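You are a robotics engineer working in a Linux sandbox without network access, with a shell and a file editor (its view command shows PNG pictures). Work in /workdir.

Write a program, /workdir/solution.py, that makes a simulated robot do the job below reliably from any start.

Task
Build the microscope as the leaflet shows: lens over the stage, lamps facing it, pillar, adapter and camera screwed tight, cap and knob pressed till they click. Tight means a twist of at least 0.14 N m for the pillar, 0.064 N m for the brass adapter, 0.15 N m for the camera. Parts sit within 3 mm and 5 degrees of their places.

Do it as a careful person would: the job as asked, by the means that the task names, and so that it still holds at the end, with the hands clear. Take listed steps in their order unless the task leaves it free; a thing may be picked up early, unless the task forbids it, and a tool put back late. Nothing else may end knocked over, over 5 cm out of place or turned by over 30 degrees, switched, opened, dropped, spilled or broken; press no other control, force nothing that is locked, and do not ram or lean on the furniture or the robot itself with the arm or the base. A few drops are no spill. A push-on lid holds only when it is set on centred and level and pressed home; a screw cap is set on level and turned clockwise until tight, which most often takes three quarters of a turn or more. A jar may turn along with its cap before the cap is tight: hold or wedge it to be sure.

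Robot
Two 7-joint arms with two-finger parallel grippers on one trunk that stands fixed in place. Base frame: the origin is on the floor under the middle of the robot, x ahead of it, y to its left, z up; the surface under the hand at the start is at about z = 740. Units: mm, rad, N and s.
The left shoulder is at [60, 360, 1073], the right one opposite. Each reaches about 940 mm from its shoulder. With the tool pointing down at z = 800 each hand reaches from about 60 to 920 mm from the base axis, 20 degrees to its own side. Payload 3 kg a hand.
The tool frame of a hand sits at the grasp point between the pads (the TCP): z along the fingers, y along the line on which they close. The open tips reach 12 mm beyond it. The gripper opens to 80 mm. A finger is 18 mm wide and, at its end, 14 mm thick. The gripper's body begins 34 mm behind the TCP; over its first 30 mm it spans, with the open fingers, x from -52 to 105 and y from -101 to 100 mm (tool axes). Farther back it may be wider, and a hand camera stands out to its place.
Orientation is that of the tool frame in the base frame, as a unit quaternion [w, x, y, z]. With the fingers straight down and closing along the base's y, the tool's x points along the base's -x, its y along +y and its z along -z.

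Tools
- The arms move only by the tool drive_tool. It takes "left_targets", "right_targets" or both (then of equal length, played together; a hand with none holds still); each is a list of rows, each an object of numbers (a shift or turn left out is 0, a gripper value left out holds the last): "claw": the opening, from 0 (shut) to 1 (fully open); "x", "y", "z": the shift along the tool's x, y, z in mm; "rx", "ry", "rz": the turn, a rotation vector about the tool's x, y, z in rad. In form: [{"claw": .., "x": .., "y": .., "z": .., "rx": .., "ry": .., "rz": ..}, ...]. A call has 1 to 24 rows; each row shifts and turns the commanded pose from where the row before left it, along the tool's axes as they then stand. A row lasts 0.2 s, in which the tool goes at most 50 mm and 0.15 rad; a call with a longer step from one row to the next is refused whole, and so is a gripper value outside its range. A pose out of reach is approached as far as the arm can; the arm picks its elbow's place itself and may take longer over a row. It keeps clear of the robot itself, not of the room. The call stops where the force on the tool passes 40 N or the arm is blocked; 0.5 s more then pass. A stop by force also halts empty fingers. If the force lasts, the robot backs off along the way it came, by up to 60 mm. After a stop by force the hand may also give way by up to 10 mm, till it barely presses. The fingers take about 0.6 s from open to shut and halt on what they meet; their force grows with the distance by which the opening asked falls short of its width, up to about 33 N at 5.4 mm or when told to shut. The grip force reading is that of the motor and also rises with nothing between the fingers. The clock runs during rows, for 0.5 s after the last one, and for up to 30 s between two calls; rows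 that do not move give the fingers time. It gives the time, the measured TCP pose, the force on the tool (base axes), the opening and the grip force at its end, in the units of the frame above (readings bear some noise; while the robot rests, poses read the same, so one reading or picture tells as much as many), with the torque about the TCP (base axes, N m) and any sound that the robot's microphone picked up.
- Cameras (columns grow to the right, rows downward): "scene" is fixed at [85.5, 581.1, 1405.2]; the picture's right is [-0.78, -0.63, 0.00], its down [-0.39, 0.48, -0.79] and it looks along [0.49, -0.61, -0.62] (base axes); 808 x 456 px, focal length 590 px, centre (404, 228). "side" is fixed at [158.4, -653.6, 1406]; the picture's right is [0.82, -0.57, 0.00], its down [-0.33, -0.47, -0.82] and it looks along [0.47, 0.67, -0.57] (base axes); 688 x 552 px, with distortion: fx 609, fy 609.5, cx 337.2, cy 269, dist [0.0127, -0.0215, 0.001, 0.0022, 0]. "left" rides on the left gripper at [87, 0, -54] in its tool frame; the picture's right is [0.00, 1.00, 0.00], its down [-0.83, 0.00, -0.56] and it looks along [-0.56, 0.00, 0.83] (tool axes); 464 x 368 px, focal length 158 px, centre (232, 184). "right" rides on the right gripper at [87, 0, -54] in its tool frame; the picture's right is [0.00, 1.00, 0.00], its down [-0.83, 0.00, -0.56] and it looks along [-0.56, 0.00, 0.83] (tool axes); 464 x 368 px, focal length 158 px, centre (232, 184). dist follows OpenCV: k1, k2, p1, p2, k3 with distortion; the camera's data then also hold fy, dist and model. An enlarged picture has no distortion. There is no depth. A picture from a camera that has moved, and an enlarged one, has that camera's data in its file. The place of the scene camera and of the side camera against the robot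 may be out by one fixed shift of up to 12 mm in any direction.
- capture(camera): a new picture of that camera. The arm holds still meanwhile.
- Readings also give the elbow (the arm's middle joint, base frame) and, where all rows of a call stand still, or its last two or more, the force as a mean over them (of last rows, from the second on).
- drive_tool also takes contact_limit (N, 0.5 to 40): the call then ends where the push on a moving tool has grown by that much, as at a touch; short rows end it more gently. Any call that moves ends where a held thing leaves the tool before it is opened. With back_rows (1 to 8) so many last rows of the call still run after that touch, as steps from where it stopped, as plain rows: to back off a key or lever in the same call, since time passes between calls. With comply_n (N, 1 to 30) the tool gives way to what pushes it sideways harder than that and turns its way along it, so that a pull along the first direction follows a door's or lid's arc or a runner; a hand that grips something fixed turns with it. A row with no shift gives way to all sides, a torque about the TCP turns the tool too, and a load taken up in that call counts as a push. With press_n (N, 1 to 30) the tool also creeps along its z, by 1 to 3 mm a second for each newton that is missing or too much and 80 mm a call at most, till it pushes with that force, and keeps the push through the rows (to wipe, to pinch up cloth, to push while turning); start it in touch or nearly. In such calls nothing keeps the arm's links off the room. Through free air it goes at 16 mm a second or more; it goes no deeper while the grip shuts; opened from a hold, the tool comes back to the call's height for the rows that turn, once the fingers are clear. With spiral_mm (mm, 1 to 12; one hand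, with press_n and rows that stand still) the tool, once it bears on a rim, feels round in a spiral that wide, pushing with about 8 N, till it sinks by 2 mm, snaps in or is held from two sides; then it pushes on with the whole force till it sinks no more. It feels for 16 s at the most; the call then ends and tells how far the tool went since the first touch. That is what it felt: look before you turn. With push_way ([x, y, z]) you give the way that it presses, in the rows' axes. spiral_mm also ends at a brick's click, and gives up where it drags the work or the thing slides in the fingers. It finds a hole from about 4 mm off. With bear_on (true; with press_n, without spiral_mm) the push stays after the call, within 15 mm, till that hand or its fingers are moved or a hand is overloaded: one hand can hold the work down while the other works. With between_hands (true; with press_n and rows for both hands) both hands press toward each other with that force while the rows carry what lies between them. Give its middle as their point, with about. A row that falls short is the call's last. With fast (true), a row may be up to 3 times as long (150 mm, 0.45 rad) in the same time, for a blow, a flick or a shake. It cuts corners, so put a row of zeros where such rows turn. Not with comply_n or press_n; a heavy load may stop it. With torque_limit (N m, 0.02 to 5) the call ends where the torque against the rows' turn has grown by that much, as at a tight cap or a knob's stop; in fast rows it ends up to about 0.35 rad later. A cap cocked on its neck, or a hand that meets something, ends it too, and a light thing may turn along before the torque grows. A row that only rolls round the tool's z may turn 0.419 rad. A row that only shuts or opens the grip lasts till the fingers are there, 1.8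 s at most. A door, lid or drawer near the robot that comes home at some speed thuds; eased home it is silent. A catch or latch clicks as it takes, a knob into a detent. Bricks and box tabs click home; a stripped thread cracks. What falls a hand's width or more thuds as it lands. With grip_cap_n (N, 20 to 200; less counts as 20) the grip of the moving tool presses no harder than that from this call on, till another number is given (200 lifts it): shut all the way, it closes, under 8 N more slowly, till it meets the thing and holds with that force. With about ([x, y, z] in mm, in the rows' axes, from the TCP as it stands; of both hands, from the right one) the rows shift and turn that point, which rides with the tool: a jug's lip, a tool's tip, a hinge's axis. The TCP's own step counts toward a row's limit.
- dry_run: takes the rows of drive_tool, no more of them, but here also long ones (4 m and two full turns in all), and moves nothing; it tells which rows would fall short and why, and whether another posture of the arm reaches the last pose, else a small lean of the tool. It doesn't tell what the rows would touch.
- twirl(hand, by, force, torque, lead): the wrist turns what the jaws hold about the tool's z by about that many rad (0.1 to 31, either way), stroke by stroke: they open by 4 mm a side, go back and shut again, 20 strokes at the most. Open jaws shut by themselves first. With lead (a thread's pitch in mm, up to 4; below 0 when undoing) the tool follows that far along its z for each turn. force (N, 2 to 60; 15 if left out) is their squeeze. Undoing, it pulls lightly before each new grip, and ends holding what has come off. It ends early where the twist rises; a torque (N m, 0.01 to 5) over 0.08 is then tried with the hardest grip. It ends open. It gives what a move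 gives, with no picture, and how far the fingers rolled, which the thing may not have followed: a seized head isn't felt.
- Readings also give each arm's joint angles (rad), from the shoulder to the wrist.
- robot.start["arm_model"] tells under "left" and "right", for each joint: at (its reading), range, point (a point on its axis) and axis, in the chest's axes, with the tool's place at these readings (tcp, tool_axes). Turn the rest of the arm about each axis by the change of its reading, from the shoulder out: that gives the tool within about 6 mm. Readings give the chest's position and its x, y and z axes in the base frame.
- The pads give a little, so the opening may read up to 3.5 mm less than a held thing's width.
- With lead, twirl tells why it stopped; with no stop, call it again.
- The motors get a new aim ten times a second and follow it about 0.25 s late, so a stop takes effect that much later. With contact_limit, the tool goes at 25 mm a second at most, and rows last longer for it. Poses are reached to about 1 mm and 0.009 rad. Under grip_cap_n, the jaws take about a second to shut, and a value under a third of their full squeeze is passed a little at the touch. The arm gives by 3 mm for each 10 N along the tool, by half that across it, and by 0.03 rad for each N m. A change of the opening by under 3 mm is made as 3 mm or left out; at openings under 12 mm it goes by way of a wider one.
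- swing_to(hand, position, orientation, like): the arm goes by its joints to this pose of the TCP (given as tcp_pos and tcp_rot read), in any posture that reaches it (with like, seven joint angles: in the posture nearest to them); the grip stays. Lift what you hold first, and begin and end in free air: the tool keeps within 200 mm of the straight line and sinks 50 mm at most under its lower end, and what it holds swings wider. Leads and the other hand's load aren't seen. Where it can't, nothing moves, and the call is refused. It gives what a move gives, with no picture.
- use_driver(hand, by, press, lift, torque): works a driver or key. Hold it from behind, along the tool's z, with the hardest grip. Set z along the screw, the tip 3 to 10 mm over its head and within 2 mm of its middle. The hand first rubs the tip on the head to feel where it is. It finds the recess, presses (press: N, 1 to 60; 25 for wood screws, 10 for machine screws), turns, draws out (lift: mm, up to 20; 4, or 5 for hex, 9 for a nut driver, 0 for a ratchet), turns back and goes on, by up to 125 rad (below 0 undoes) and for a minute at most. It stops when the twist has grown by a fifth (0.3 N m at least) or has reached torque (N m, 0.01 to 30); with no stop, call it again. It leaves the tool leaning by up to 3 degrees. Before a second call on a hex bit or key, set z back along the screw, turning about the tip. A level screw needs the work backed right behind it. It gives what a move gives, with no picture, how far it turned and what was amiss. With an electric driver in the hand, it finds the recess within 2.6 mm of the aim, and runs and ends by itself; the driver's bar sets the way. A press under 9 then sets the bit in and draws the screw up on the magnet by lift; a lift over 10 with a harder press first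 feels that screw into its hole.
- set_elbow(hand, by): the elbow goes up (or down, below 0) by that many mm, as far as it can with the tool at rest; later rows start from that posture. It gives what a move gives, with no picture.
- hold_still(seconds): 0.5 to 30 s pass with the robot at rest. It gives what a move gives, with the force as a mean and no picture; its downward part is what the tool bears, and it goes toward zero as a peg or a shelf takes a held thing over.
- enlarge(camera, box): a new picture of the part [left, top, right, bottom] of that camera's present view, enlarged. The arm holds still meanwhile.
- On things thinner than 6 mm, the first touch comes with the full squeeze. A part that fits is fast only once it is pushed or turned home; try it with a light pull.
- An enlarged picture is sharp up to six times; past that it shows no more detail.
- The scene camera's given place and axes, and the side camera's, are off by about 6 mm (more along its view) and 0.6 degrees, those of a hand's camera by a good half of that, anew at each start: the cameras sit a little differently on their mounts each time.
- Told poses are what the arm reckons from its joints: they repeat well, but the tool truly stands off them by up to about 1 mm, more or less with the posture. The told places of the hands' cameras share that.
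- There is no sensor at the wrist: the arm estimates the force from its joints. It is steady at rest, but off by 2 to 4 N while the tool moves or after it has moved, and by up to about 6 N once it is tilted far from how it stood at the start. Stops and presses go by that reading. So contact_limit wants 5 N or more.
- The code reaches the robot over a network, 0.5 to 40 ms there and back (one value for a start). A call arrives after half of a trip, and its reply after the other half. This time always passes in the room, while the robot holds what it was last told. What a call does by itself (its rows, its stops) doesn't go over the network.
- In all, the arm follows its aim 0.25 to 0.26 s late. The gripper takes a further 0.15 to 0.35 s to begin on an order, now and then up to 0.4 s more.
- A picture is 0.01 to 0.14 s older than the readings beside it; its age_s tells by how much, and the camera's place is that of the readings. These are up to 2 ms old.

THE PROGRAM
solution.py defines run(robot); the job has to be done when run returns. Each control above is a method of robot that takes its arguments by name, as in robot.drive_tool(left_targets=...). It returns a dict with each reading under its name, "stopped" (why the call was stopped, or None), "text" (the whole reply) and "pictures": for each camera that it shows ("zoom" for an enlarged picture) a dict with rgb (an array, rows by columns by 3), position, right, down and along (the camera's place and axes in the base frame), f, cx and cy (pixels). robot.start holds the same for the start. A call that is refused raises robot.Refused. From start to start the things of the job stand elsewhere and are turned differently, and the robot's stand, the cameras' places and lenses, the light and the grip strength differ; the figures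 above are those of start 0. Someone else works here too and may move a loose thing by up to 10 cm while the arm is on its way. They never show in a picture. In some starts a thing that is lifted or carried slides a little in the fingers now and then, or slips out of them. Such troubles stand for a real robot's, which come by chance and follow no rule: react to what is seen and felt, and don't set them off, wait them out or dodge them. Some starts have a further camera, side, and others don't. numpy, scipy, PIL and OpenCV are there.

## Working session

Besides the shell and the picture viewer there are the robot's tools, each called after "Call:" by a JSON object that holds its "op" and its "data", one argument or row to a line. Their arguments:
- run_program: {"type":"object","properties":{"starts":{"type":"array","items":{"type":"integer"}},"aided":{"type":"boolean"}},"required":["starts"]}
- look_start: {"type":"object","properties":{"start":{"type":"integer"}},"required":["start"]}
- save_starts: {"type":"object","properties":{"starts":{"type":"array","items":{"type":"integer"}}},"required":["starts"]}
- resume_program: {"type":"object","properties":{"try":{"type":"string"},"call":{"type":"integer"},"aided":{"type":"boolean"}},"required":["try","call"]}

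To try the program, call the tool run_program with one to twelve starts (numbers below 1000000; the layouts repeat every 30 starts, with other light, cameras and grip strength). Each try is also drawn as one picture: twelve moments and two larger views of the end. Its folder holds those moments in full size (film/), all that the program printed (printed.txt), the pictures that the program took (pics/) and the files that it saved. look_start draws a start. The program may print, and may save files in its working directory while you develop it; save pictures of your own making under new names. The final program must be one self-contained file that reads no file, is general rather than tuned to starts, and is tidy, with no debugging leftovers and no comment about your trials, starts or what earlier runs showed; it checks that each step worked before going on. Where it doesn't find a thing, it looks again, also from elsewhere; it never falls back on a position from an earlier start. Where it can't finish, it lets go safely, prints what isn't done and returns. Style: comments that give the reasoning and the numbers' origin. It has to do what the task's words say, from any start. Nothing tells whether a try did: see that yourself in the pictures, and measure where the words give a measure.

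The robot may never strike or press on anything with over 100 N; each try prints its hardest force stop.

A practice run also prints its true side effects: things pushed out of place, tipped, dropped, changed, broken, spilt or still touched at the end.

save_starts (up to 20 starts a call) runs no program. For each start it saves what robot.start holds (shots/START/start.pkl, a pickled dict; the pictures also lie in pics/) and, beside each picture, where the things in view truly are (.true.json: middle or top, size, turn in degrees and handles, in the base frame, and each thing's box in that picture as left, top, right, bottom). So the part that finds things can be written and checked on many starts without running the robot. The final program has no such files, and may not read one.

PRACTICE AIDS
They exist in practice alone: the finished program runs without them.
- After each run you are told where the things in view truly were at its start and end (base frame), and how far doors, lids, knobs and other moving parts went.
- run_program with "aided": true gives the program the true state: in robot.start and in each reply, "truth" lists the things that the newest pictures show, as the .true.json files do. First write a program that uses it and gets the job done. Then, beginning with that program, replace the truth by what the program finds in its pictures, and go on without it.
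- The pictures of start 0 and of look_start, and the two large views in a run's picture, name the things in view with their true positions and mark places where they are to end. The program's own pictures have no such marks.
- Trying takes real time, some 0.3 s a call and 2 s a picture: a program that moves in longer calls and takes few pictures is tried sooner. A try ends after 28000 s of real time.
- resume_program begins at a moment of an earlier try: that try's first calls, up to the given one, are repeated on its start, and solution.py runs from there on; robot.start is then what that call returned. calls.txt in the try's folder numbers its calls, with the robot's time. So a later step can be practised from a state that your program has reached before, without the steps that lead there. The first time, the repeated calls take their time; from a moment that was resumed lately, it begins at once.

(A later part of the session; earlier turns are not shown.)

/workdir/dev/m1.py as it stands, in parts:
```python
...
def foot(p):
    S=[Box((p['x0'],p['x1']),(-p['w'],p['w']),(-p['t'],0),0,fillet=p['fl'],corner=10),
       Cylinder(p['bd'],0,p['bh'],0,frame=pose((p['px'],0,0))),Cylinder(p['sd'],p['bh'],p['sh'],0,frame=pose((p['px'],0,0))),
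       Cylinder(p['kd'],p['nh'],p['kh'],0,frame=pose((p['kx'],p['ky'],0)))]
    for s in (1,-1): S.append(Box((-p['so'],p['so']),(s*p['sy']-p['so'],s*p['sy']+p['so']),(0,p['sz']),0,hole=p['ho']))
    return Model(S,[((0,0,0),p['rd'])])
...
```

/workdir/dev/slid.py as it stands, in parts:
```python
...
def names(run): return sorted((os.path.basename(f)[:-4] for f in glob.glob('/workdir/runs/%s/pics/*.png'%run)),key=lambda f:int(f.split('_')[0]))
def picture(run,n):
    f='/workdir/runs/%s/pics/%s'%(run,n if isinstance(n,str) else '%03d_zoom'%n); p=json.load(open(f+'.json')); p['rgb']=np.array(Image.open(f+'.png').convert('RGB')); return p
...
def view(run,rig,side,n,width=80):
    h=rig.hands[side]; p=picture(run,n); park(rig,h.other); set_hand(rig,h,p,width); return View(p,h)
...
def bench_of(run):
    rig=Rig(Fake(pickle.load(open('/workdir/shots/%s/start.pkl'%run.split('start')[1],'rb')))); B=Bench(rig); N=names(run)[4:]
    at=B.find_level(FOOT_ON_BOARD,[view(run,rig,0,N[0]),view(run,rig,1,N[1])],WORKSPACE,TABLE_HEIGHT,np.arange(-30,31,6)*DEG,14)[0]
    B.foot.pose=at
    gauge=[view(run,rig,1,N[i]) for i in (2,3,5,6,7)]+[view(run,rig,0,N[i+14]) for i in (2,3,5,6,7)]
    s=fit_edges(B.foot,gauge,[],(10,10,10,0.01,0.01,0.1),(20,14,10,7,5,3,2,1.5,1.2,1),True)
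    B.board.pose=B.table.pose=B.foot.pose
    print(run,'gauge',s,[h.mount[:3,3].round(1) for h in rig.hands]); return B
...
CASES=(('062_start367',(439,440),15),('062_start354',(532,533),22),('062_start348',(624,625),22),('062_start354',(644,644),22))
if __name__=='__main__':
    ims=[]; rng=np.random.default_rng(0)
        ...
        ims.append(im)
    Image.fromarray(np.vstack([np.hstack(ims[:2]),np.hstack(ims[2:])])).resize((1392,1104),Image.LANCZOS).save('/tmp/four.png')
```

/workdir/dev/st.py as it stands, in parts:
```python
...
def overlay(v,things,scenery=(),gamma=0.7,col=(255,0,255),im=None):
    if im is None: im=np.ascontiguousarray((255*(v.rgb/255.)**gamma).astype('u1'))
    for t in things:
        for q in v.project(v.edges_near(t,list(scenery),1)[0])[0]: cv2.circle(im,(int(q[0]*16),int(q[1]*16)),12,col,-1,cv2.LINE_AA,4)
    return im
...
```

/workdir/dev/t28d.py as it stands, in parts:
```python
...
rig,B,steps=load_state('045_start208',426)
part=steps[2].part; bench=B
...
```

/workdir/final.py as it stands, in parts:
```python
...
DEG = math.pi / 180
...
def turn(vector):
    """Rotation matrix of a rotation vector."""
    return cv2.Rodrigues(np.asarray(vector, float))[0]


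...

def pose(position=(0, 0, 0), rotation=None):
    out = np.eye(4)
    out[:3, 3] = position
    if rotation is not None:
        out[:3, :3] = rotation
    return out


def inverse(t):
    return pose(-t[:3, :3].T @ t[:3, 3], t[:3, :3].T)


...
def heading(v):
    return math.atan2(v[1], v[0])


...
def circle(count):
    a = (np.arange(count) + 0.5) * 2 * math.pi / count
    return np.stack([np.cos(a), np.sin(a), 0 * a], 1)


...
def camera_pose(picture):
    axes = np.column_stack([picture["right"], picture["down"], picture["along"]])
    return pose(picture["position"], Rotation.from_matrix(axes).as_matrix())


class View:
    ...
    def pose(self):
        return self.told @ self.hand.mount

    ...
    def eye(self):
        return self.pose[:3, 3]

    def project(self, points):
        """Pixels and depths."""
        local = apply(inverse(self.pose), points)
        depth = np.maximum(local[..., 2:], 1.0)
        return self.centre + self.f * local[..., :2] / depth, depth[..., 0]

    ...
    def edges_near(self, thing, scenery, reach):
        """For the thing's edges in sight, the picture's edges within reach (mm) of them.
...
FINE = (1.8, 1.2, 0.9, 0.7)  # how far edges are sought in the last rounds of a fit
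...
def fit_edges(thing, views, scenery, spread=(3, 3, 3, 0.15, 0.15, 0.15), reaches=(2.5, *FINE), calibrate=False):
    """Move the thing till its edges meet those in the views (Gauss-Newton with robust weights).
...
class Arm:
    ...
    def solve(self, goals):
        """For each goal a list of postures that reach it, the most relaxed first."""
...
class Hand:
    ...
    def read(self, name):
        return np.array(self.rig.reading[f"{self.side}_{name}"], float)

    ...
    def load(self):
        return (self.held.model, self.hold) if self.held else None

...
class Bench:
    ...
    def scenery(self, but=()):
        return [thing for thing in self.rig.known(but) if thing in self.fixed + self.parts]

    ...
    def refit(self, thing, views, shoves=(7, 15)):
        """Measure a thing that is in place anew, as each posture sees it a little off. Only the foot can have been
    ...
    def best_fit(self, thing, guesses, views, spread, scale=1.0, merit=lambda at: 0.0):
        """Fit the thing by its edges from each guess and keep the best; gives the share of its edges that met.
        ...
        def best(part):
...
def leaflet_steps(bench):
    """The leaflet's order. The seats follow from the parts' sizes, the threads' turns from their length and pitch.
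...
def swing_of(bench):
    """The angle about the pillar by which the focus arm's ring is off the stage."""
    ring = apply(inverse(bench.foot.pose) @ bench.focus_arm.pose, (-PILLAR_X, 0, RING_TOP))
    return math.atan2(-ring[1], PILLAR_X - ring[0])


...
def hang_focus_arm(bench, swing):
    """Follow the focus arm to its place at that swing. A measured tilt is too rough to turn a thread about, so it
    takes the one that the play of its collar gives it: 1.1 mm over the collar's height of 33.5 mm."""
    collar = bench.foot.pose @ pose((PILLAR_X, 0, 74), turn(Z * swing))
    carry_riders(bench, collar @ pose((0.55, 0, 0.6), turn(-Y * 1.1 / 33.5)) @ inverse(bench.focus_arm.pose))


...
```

View /tmp/sheet.png

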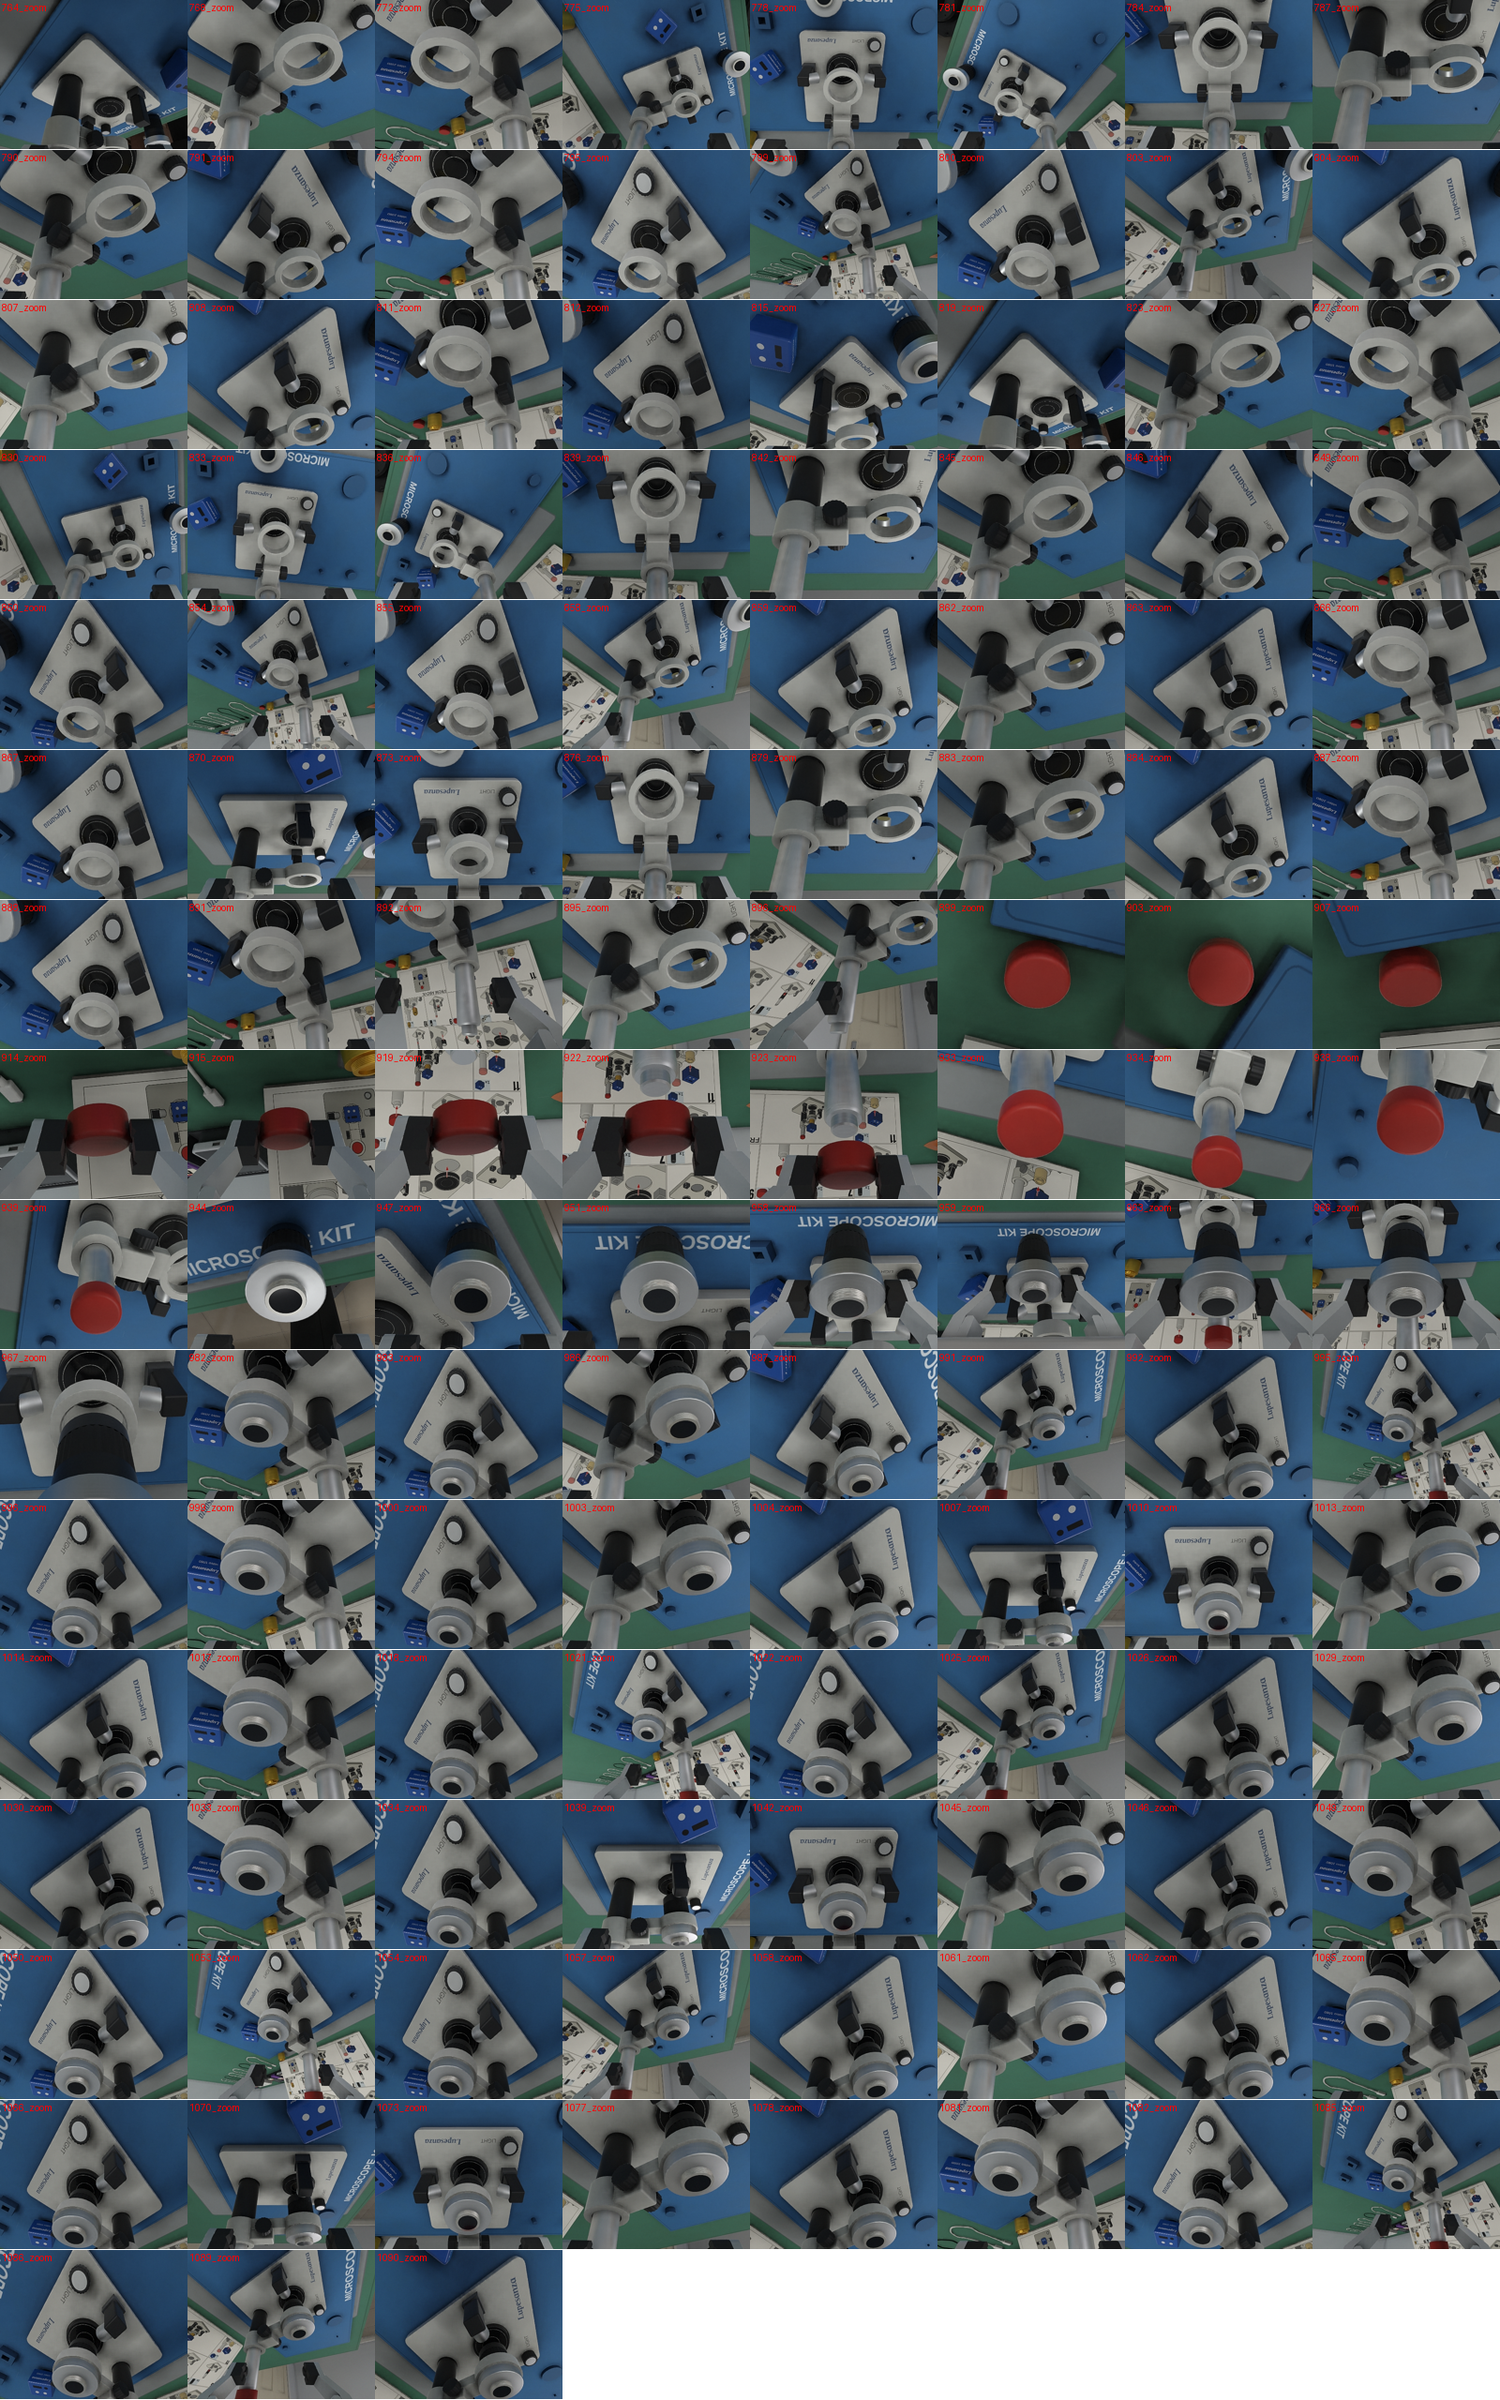

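```bash
cd /workdir && grep -n "enlarge" runs/066_start402/calls.txt | tail -5; cat dev/st.py | head -40; cat dev/reg_edges.py | head -40; grep -n "FOCUS_ARM" -A16 src/c_parts.py | head -50; nproc
```

```text
1197:1197 1881.4 s enlarge
1200:1200 1891.1 s enlarge
1201:1201 1891.1 s enlarge
1204:1204 1896.0 s enlarge
1205:1205 1896.0 s enlarge
"""offline: rebuild a bench from a saved state.  rig,B,steps=load_state('030_start32',k)"""
import sys; sys.path.insert(0,'/workdir/dev'); exec(open('/workdir/dev/load.py').read())
from rec import *
from mont import mont
import collections
def desc(k): t=k.at@k.grip.tool; return '%s tilt%d z%.0f lean%.0f yaw%.0f o%.0f c%.1f'%(k.hand.side[0],k.grip.tilt,k.grip.tool[2,3],np.degrees(angle_between(t[:3,2],-Z)),np.degrees(heading(t[:3,1]))-90,k.opening-k.grip.width,k.cost)
def load_state(run,k=-1):
    d=glob.glob('/workdir/runs/'+run)[0]; fs=sorted(glob.glob(d+'/state_*.pkl')); f=fs[k] if abs(k)<50 else [x for x in fs if int(x[-8:-4])<=k][-1]; st=pickle.load(open(f,'rb'))
    with open(d+'/calls.pkl','rb') as h: rig=Rig(Fake(pickle.load(h)[2]))
    B=Bench(rig)
    for t,(n,p,m,a,fx) in zip(B.fixed[:4]+B.parts,st['things']):
        t.pose,t.margin,t.astray=p,m,a
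        if fx and t not in B.fixed: B.fixed.append(t)
    for h,(m,c,l,w) in zip(rig.hands,st['hands']): h.mount,h.cast=m,c
    steps=leaflet_steps(B)
    for s,i in zip(steps,st['order']): s.part=B.parts[i]
    return rig,B,steps
def views(run,rig,lo,hi):
    C=[c for c in calls(glob.glob('/workdir/runs/'+run)[0])[1:] if 'refused' not in c[2]]; out=[]
    for n,(name,a,r) in enumerate(C[:hi],1):
        rig.reading.update(r)
        if n>=lo and name in('enlarge','capture'):
            v=View(list(pics(r)['pictures'].values())[0],rig.hands[a['camera']=='right']); v.n=n; out.append(v)
    return out
def overlay(v,things,scenery=(),gamma=0.7,col=(255,0,255),im=None):
    if im is None: im=np.ascontiguousarray((255*(v.rgb/255.)**gamma).astype('u1'))
    for t in things:
        for q in v.project(v.edges_near(t,list(scenery),1)[0])[0]: cv2.circle(im,(int(q[0]*16),int(q[1]*16)),12,col,-1,cv2.LINE_AA,4)
    return im
def why(hand,part,at,grip,lift=True):
    tool=at@grip.tool; things=hand.rig.known(but=[part]); o=min(80,grip.width+8)
    for tag,w in(('room',o),('shut',grip.width)):
        r={t.name:hand.room([tool],[t],w)[0] for t in things}; n=min(r,key=r.get)
        if r[n]<LEAST_ROOM: return '%s %s %.1f'%(tag,n.replace(' ','_'),r[n])
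    qs=hand.arm.solve([tool])[0]
    if not qs: return 'ik'
    r={t.name:hand.arm_room(qs[:1],[t])[0] for t in things}; n=min(r,key=r.get)
    if r[n]<0: return 'arm %s %.0f'%(n,r[n])
    wp=things+[Thing('',part.model,at)]
    if not(hand.way_out(tool,qs[0],-tool[:3,2],wp,o) or hand.way_out(tool,qs[0],Z,wp,o)): return 'empty'
"""old against new edge rule, on logged runs"""
exec(open('/workdir/dev/st.py').read())
import re,inspect as I,textwrap
new=View.edges_near
src=open('/workdir/src/d_vision.py').read(); a=src.index('    def edges_near'); b=src.index('POSTURE_ERROR = ')
exec(textwrap.dedent(src[a:b]).replace('12 * DEG','0 * DEG')); old=edges_near
for run in sys.argv[1:]:
    C=[c for c in calls('/workdir/runs/'+run)[1:] if 'refused' not in c[2]]
    def vs_at(rig,lo,hi):
        out=[]
        for n,(name,a,r) in enumerate(C[:hi],1):
            rig.reading.update(r)
            if n>=lo and name in('enlarge','capture'): out.append(View(list(pics(r)['pictures'].values())[0],rig.hands[a['camera']=='right']))
        return out
    for l in open('/workdir/runs/%s/log.txt'%run):
        if m:=re.match(r'\[(\d+) t\d+\] take (.*?) \[.*\] t\d+ (.) tilt(-?\d+) z(-?\d+)',l): took=m.groups()
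        if m:=re.match(r'\[(\d+) t\d+\] +~ check_hold (.*?) \[',l):
            n=int(m.group(1)); rig,B,steps=load_state(run,n); part=[p for p in B.parts if p.name==m.group(2) and p not in B.fixed]
            if not part: continue
            part=part[0]; part.astray=False
            vs=vs_at(rig,n,n); h=vs[0].hand; res=[]
            for g in grips(part.model):
                if g.tilt==int(took[3]) and abs(g.tool[2,3]-int(took[4]))<0.6:
                    r=[]
                    for f in (old,new):
                        View.edges_near=f; part.pose=h.pose@inverse(g.tool); r.append((fit_edges(part,vs,B.scenery(),(2,2,2,.03,.03,.03),(4,2.5,*FINE)),part.pose))
                    res.append(r)
            if res:
                (s0,p0),(s1,p1)=max(res,key=lambda r:r[0][0][0]); m_=part.model
                print('H',part.name.replace(' ','_'),'%.2f %.2f %d %d %.2f %.2f'%(s0[0],s1[0],s0[1],s1[1],math.dist(apply(p0,m_.middle),apply(p1,m_.middle)),np.degrees(m_.twist(p0[:3,:3],p1[:3,:3]))),run,n,flush=True)
        if m:=re.match(r'\[(\d+) t\d+\] locate (.*?) \[(.*?)\] t(\d+)',l):
            n=int(m.group(1)); rig,B,steps=load_state(run,n); mid=np.array(m.group(3).split(),float)
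            part=min((p for p in B.parts if p.name==m.group(2)),key=lambda p:1e9 if p.pose is None else math.dist(p.middle,mid))
            if part.pose is None or math.dist(part.middle,mid)>15: continue
            vs=vs_at(rig,n-8,n)[-2:]; first=part.pose; r=[]; part.astray=False; m_=part.model
            for f in (old,new):
                View.edges_near=f; part.pose=first; rig.random=np.random.default_rng(0); r.append((B.pinpoint(part,vs),part.pose))
            (s0,p0),(s1,p1)=r
            print('L',part.name.replace(' ','_'),'%.2f %.2f 0 0 %.2f %.2f'%(s0,s1,math.dist(apply(p0,m_.middle),apply(p1,m_.middle)),np.degrees(m_.twist(p0[:3,:3],p1[:3,:3]))),run,n,flush=True)
64:FOCUS_ARM = Model([Cylinder(42, 0, 33.5, LIGHT, bore=26, fillet=0.6),
65-                   Cylinder(56, 0, RING_TOP, LIGHT, bore=41, fillet=0.6, frame=pose((-PILLAR_X, 0, 0))),
66-                   Box((-47.5, -15), (-13, 13), (0, 30), LIGHT, fillet=1.5),
67-                   Box((-67, -40), (-13, 13), (0, 14), LIGHT, fillet=0.5),
68-                   Cylinder(21.5, -26, 26, BLACK, fillet=0.6, frame=pose((-36, 0, 16), turn(X * 90 * DEG)))])
69-
70-OPTICS = (LENS, ADAPTER, CAMERA)  # screwed together, these stand loose in the focus arm's ring
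71-
72-FULL_OPENING = 80.0
73-TIP = 12.0  # how far the fingers reach beyond the TCP
74-EYE = np.array([87.0, 0.0, -54.0])  # the hand camera in the tool frame
75-
76-
77-@functools.lru_cache(maxsize=None)
78-def hand_shape(opening):
79-    """The hand in the tool frame: its model, and points on it, each with the room that it wants around it.
80-
2
```

```bash
cd /workdir && cat > dev/swing.py <<'EOF'
"""offline: the focus arm's share in the pictures of an unlogged run"""
exec(open('/workdir/dev/slid.py').read().split("CASES=")[0])
def setup(run,upto):
    B=bench_of(run); B.fixed[4:]=[]
    for t in B.parts: t.pose=None
    steps=leaflet_steps(B)
    for s in steps:
        s.part.pose=s.seat; s.part.astray=False; B.fixed.append(s.part)
        if s.part.name==upto: break
    return B,steps
def side_of(run,rig,n):
    p=picture(run,n); best=[]
    for i,h in enumerate(rig.hands):
        t=camera_pose(p)@inverse(h.lens); best.append(len(h.arm.solve([t])[0]))
    return best
def swing(run,upto,ns,side,reach=15,show=None):
    B,steps=setup(run,upto); rig=B.rig; arm=B.focus_arm; rig.random=np.random.default_rng(0)
    vs=[view(run,rig,side,n) for n in ns]; fv=[view(run,rig,side,n+1) for n in ns]
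    keep=B.foot.pose; B.refit(B.foot,fv); hang_focus_arm(B,0); before=arm.pose
    guesses=[before@pose(rotation=turn(Z*a*DEG)) for a in range(-reach,reach+1,3)]
    share=B.best_fit(arm,guesses,vs,(1.5,1.5,1,0.015,0.015,0.02))
    print(run,ns,'share %.2f swing %.2f deg'%(share,swing_of(B)/DEG),'each',['%.2f'%fit_edges(arm,[v],B.scenery(),np.repeat([0.01,1e-5],3),FINE)[0] for v in vs],'mean rgb',[int(v.rgb.mean()) for v in vs],flush=True)
    ims=[]
    for v in vs:
        im=np.ascontiguousarray((255*(v.rgb/255.)**0.7).astype('u1')); im=cv2.resize(im,None,fx=2,fy=2,interpolation=cv2.INTER_CUBIC)
        pts,_,gap,cl,_=v.edges_near(arm,B.scenery(),0.7)
        for q,g,c in zip(v.project(pts)[0],gap,cl):
            m=c*math.exp(-(g/0.56)**2); cv2.circle(im,(int(q[0]*32+8),int(q[1]*32+8)),24,(int(255*(1-m)),int(255*m),0 if c>0.4 else 255),-1,cv2.LINE_AA,4)
        ims.append(im)
    B.foot.pose=keep
    return np.hstack(ims)
if __name__=='__main__':
    run='066_start402'; B=bench_of(run)
    for n in (982,986,999,1003,1013,1017): print(n,side_of(run,B.rig,n),np.round(picture(run,n)['position']))
    ims=[swing(run,'lens',ns,0) for ns in ((982,986),(999,1003),(1013,1017),(1029,1033))]
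    ims+=[swing(run,'focus arm',ns,0) for ns in ((790,794),(845,849),(883,887))]
    Image.fromarray(np.vstack([ims[0],ims[-1]])).save('/tmp/four.png')
EOF
time python3 dev/swing.py
```

```text
066_start402 gauge (0.8031655294594998, 335.3) [array([-3.7,  0.6,  6.2]), array([3.5, 0.5, 0.3])]
982 [1, 1] [576.  76. 955.]
986 [1, 1] [ 577. -106.  956.]
999 [1, 1] [580.  77. 956.]
1003 [1, 1] [ 607. -127.  956.]
1013 [1, 1] [ 604. -127.  955.]
1017 [1, 1] [577.  76. 956.]
066_start402 (982, 986) share 0.29 swing 10.34 deg each ['0.36', '0.22'] mean rgb [85, 87]
066_start402 (999, 1003) share 0.36 swing 0.72 deg each ['0.17', '0.53'] mean rgb [93, 86]
066_start402 (1013, 1017) share 0.31 swing 7.02 deg each ['0.35', '0.25'] mean rgb [83, 87]
066_start402 (1029, 1033) share 0.37 swing 0.46 deg each ['0.54', '0.19'] mean rgb [90, 90]
066_start402 (790, 794) share 0.29 swing 4.75 deg each ['0.19', '0.39'] mean rgb [85, 96]
066_start402 (845, 849) share 0.28 swing 3.88 deg each ['0.17', '0.39'] mean rgb [82, 80]
066_start402 (883, 887) share 0.35 swing -0.15 deg each ['0.58', '0.12'] mean rgb [82, 88]
real	0m47.039s
user	0m47.094s
sys	0m0.133s
```

```bash
cd /workdir && sed -i 's/ims=\[swing(run,.lens.,ns,0)/ims=[swing(run,"lens",ns,1)/; s/swing(run,.focus arm.,ns,0)/swing(run,"focus arm",ns,1)/' dev/swing.py && python3 dev/swing.py
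```

```text
066_start402 gauge (0.8031655294594998, 335.3) [array([-3.7,  0.6,  6.2]), array([3.5, 0.5, 0.3])]
982 [1, 1] [576.  76. 955.]
986 [1, 1] [ 577. -106.  956.]
999 [1, 1] [580.  77. 956.]
1003 [1, 1] [ 607. -127.  956.]
1013 [1, 1] [ 604. -127.  955.]
1017 [1, 1] [577.  76. 956.]
066_start402 (982, 986) share 0.49 swing 0.28 deg each ['0.68', '0.31'] mean rgb [85, 87]
066_start402 (999, 1003) share 0.47 swing 0.20 deg each ['0.65', '0.27'] mean rgb [93, 86]
066_start402 (1013, 1017) share 0.47 swing 0.16 deg each ['0.27', '0.66'] mean rgb [83, 87]
066_start402 (1029, 1033) share 0.47 swing 0.26 deg each ['0.29', '0.65'] mean rgb [90, 90]
066_start402 (790, 794) share 0.44 swing -1.41 deg each ['0.32', '0.56'] mean rgb [85, 96]
066_start402 (845, 849) share 0.45 swing -1.24 deg each ['0.30', '0.61'] mean rgb [82, 80]
066_start402 (883, 887) share 0.51 swing -1.52 deg each ['0.41', '0.64'] mean rgb [82, 88]
```

View /tmp/four.png

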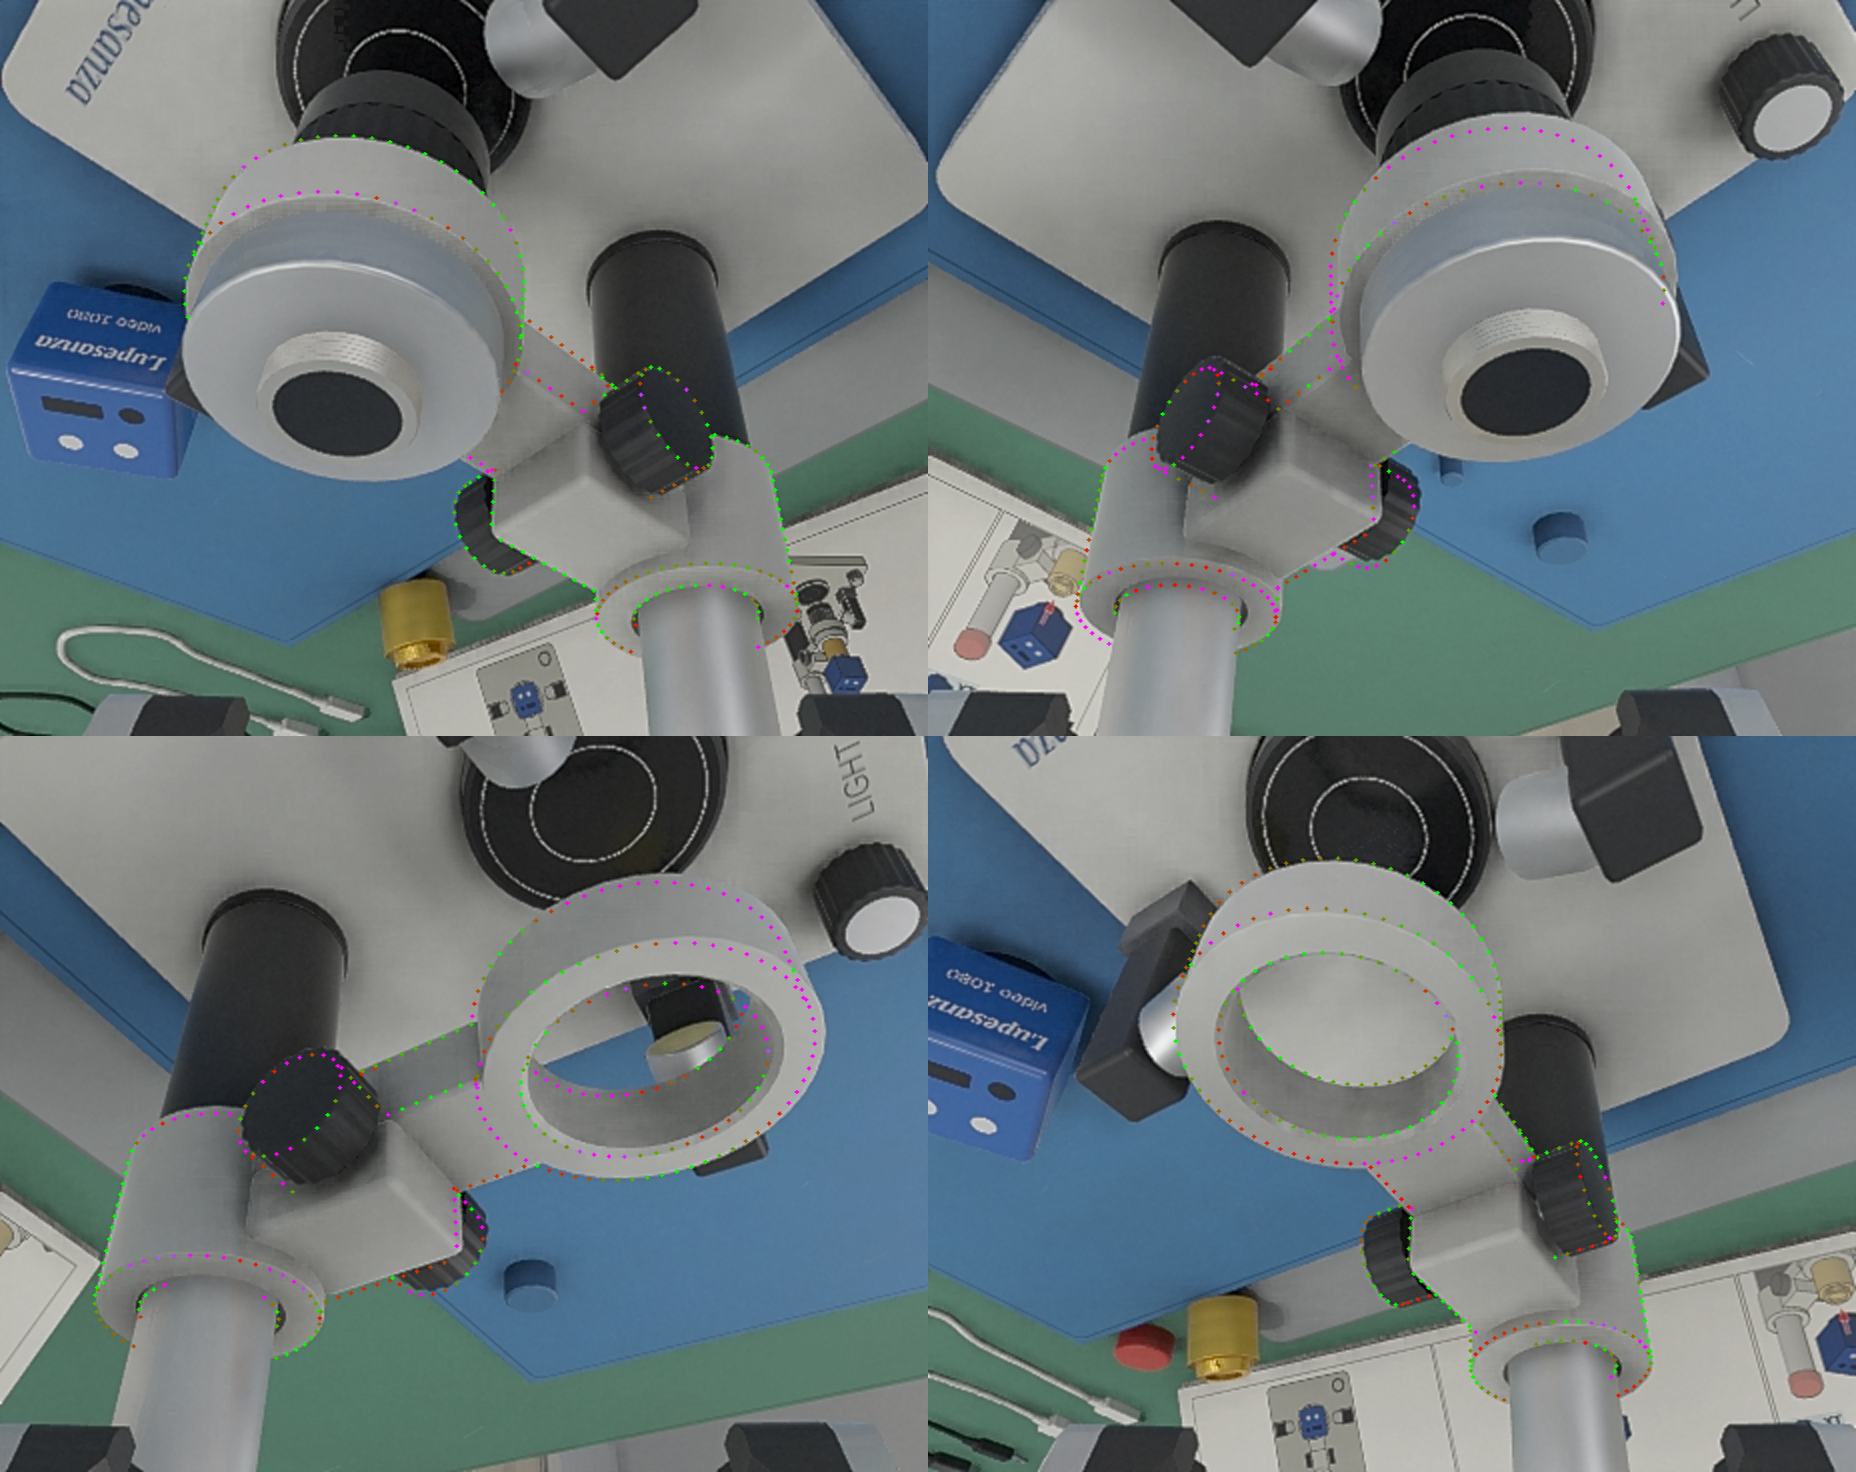

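```bash
cd /workdir && cat > /tmp/cal.py <<'EOF'
exec(open('/workdir/dev/swing.py').read().split("if __name__")[0])
run='066_start402'
B,steps=setup(run,'focus arm'); rig=B.rig
print('foot',B.foot.pose[:3,3].round(2),np.degrees(heading(B.foot.pose[:3,0])).round(2), Rotation.from_matrix(B.foot.pose[:3,:3]).as_rotvec().round(4))
for f in glob.glob('/workdir/shots/402/pics/000_scene.true.json'):
    for t in json.load(open(f)) if isinstance(json.load(open(f)),list) else json.load(open(f)).values():
        if 'foot' in str(t)[:80] or 'base' in str(t)[:80]: print(t)
def pm(): return [(h.mount[:3,3].round(2),np.degrees(Rotation.from_matrix(h.mount[:3,:3]).as_rotvec()).round(2)) for h in rig.hands]
print(pm())
N=names(run)[4:]; print(N[:32])
gauge=[view(run,rig,1,N[i]) for i in (2,3,5,6,7)]+[view(run,rig,0,N[i+14]) for i in (2,3,5,6,7)]
at=B.foot.pose; ims=[]
for v in gauge:
    s=fit_edges(B.foot,[v],[],np.repeat([0.01,1e-5],3),FINE)[0]; B.foot.pose=at
    s2=fit_edges(B.foot,[v],[],(3,3,3,1e-5,1e-5,1e-5),(4,3,2,*FINE))[0]; d=B.foot.pose[:3,3]-at[:3,3]; B.foot.pose=at
    print(v.hand.side,v.eye.round(),'%.2f %.2f'%(s,s2),d.round(2)); ims.append(overlay(v,[B.foot]))
Image.fromarray(np.vstack([np.hstack(ims[:5]),np.hstack(ims[5:])])).save('/tmp/four.png')
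for n in (791,795,846,850,884,888,983,987,1000,1004):
    v=view(run,rig,1,n)
    s=fit_edges(B.foot,[v],B.scenery(),np.repeat([0.01,1e-5],3),FINE)[0]; B.foot.pose=at
    s2=fit_edges(B.foot,[v],B.scenery(),(3,3,3,1e-5,1e-5,1e-5),(4,3,2,*FINE))[0]; d=B.foot.pose[:3,3]-at[:3,3]; B.foot.pose=at
    print(n,v.eye.round(),'%.2f %.2f'%(s,s2),d.round(2))
hang_focus_arm(B,0); arm=B.focus_arm; a0=arm.pose
for n in (790,794,845,849,883,887):
    v=view(run,rig,1,n)
    s2=fit_edges(arm,[v],B.scenery(),(3,3,3,1e-5,1e-5,.02),(4,3,2,*FINE))[0]; d=arm.pose[:3,3]-a0[:3,3]; sw=swing_of(B)/DEG; arm.pose=a0
    print('arm',n,v.eye.round(),'%.2f'%(s2),d.round(2),'%.2f'%sw)
EOF
python3 /tmp/cal.py
```

```text
066_start402 gauge (0.8031655294594998, 335.3) [array([-3.7,  0.6,  6.2]), array([3.5, 0.5, 0.3])]
foot [629.28 -14.72 763.45] -0.23 [-0. -0. -0.]
[(array([-3.67,  0.59,  6.16]), array([ 0.1 , -0.46,  0.17])), (array([3.53, 0.48, 0.32]), array([0.38, 0.11, 0.29]))]
['004_left', '009_right', '013_zoom', '016_zoom', '017_zoom', '022_zoom', '026_zoom', '029_zoom', '033_zoom', '036_zoom', '040_zoom', '043_zoom', '047_zoom', '050_zoom', '054_zoom', '057_zoom', '065_zoom', '068_zoom', '069_zoom', '074_zoom', '078_zoom', '081_zoom', '085_zoom', '088_zoom', '092_zoom', '095_zoom', '099_zoom', '102_zoom', '106_zoom', '109_zoom', '113_zoom', '116_zoom']
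right [ 523.  108. 1045.] 0.47 0.84 [ 1.15 -0.08  0.34]
right [297. -14. 984.] 0.76 0.81 [0.25 0.3  0.47]
right [ 597.  -14. 1075.] 0.38 0.80 [ 0.62 -1.14 -0.19]
right [ 483. -198. 1028.] 0.78 0.87 [-0.47 -0.23 -0.62]
right [ 680. -208. 1045.] 0.37 0.85 [ 0.11 -1.96 -0.79]
left [ 526. -140. 1040.] 0.75 0.85 [0.   0.77 0.42]
left [304. -20. 981.] 0.80 0.83 [0.05 0.3  0.37]
left [ 597.  -21. 1070.] 0.84 0.84 [-0.06  0.28  0.08]
left [ 485.  158. 1025.] 0.83 0.87 [-0.54 -0.01 -0.33]
left [ 679.  169. 1040.] 0.65 0.85 [-0.86  0.42 -0.2 ]
791 [ 576. -102.  955.] 0.32 0.69 [-1.96  0.19 -0.59]
795 [581.  80. 954.] 0.54 0.81 [0.97 0.36 0.02]
846 [ 576. -102.  954.] 0.31 0.69 [-2.01  0.16 -0.48]
850 [581.  80. 955.] 0.53 0.80 [0.92 0.55 0.04]
884 [ 603. -123.  955.] 0.37 0.81 [-2.11 -0.4  -0.47]
888 [560.  53. 954.] 0.78 0.80 [ 0.26  0.55 -0.27]
983 [579.  78. 955.] 0.60 0.75 [ 0.8   0.37 -0.11]
987 [ 575. -103.  956.] 0.28 0.63 [-2.46  0.01 -0.55]
1000 [582.  79. 956.] 0.49 0.75 [0.94 0.46 0.02]
1004 [ 604. -125.  956.] 0.35 0.74 [-2.36 -0.16 -0.46]
arm 790 [ 576. -102.  955.] 0.59 [-1.97  0.45 -0.27] -0.96
arm 794 [581.  80. 954.] 0.63 [ 0.7   0.98 -0.17] -1.30
arm 845 [ 576. -102.  954.] 0.59 [-1.91  0.45 -0.31] -0.95
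arm 849 [581.  80. 955.] 0.63 [ 0.67  1.1  -0.17] -1.42
arm 883 [ 603. -123.  955.] 0.59 [-2.01 -0.08 -0.33] -0.66
arm 887 [560.  53. 954.] 0.65 [ 0.07  0.97 -0.33] -1.37
```

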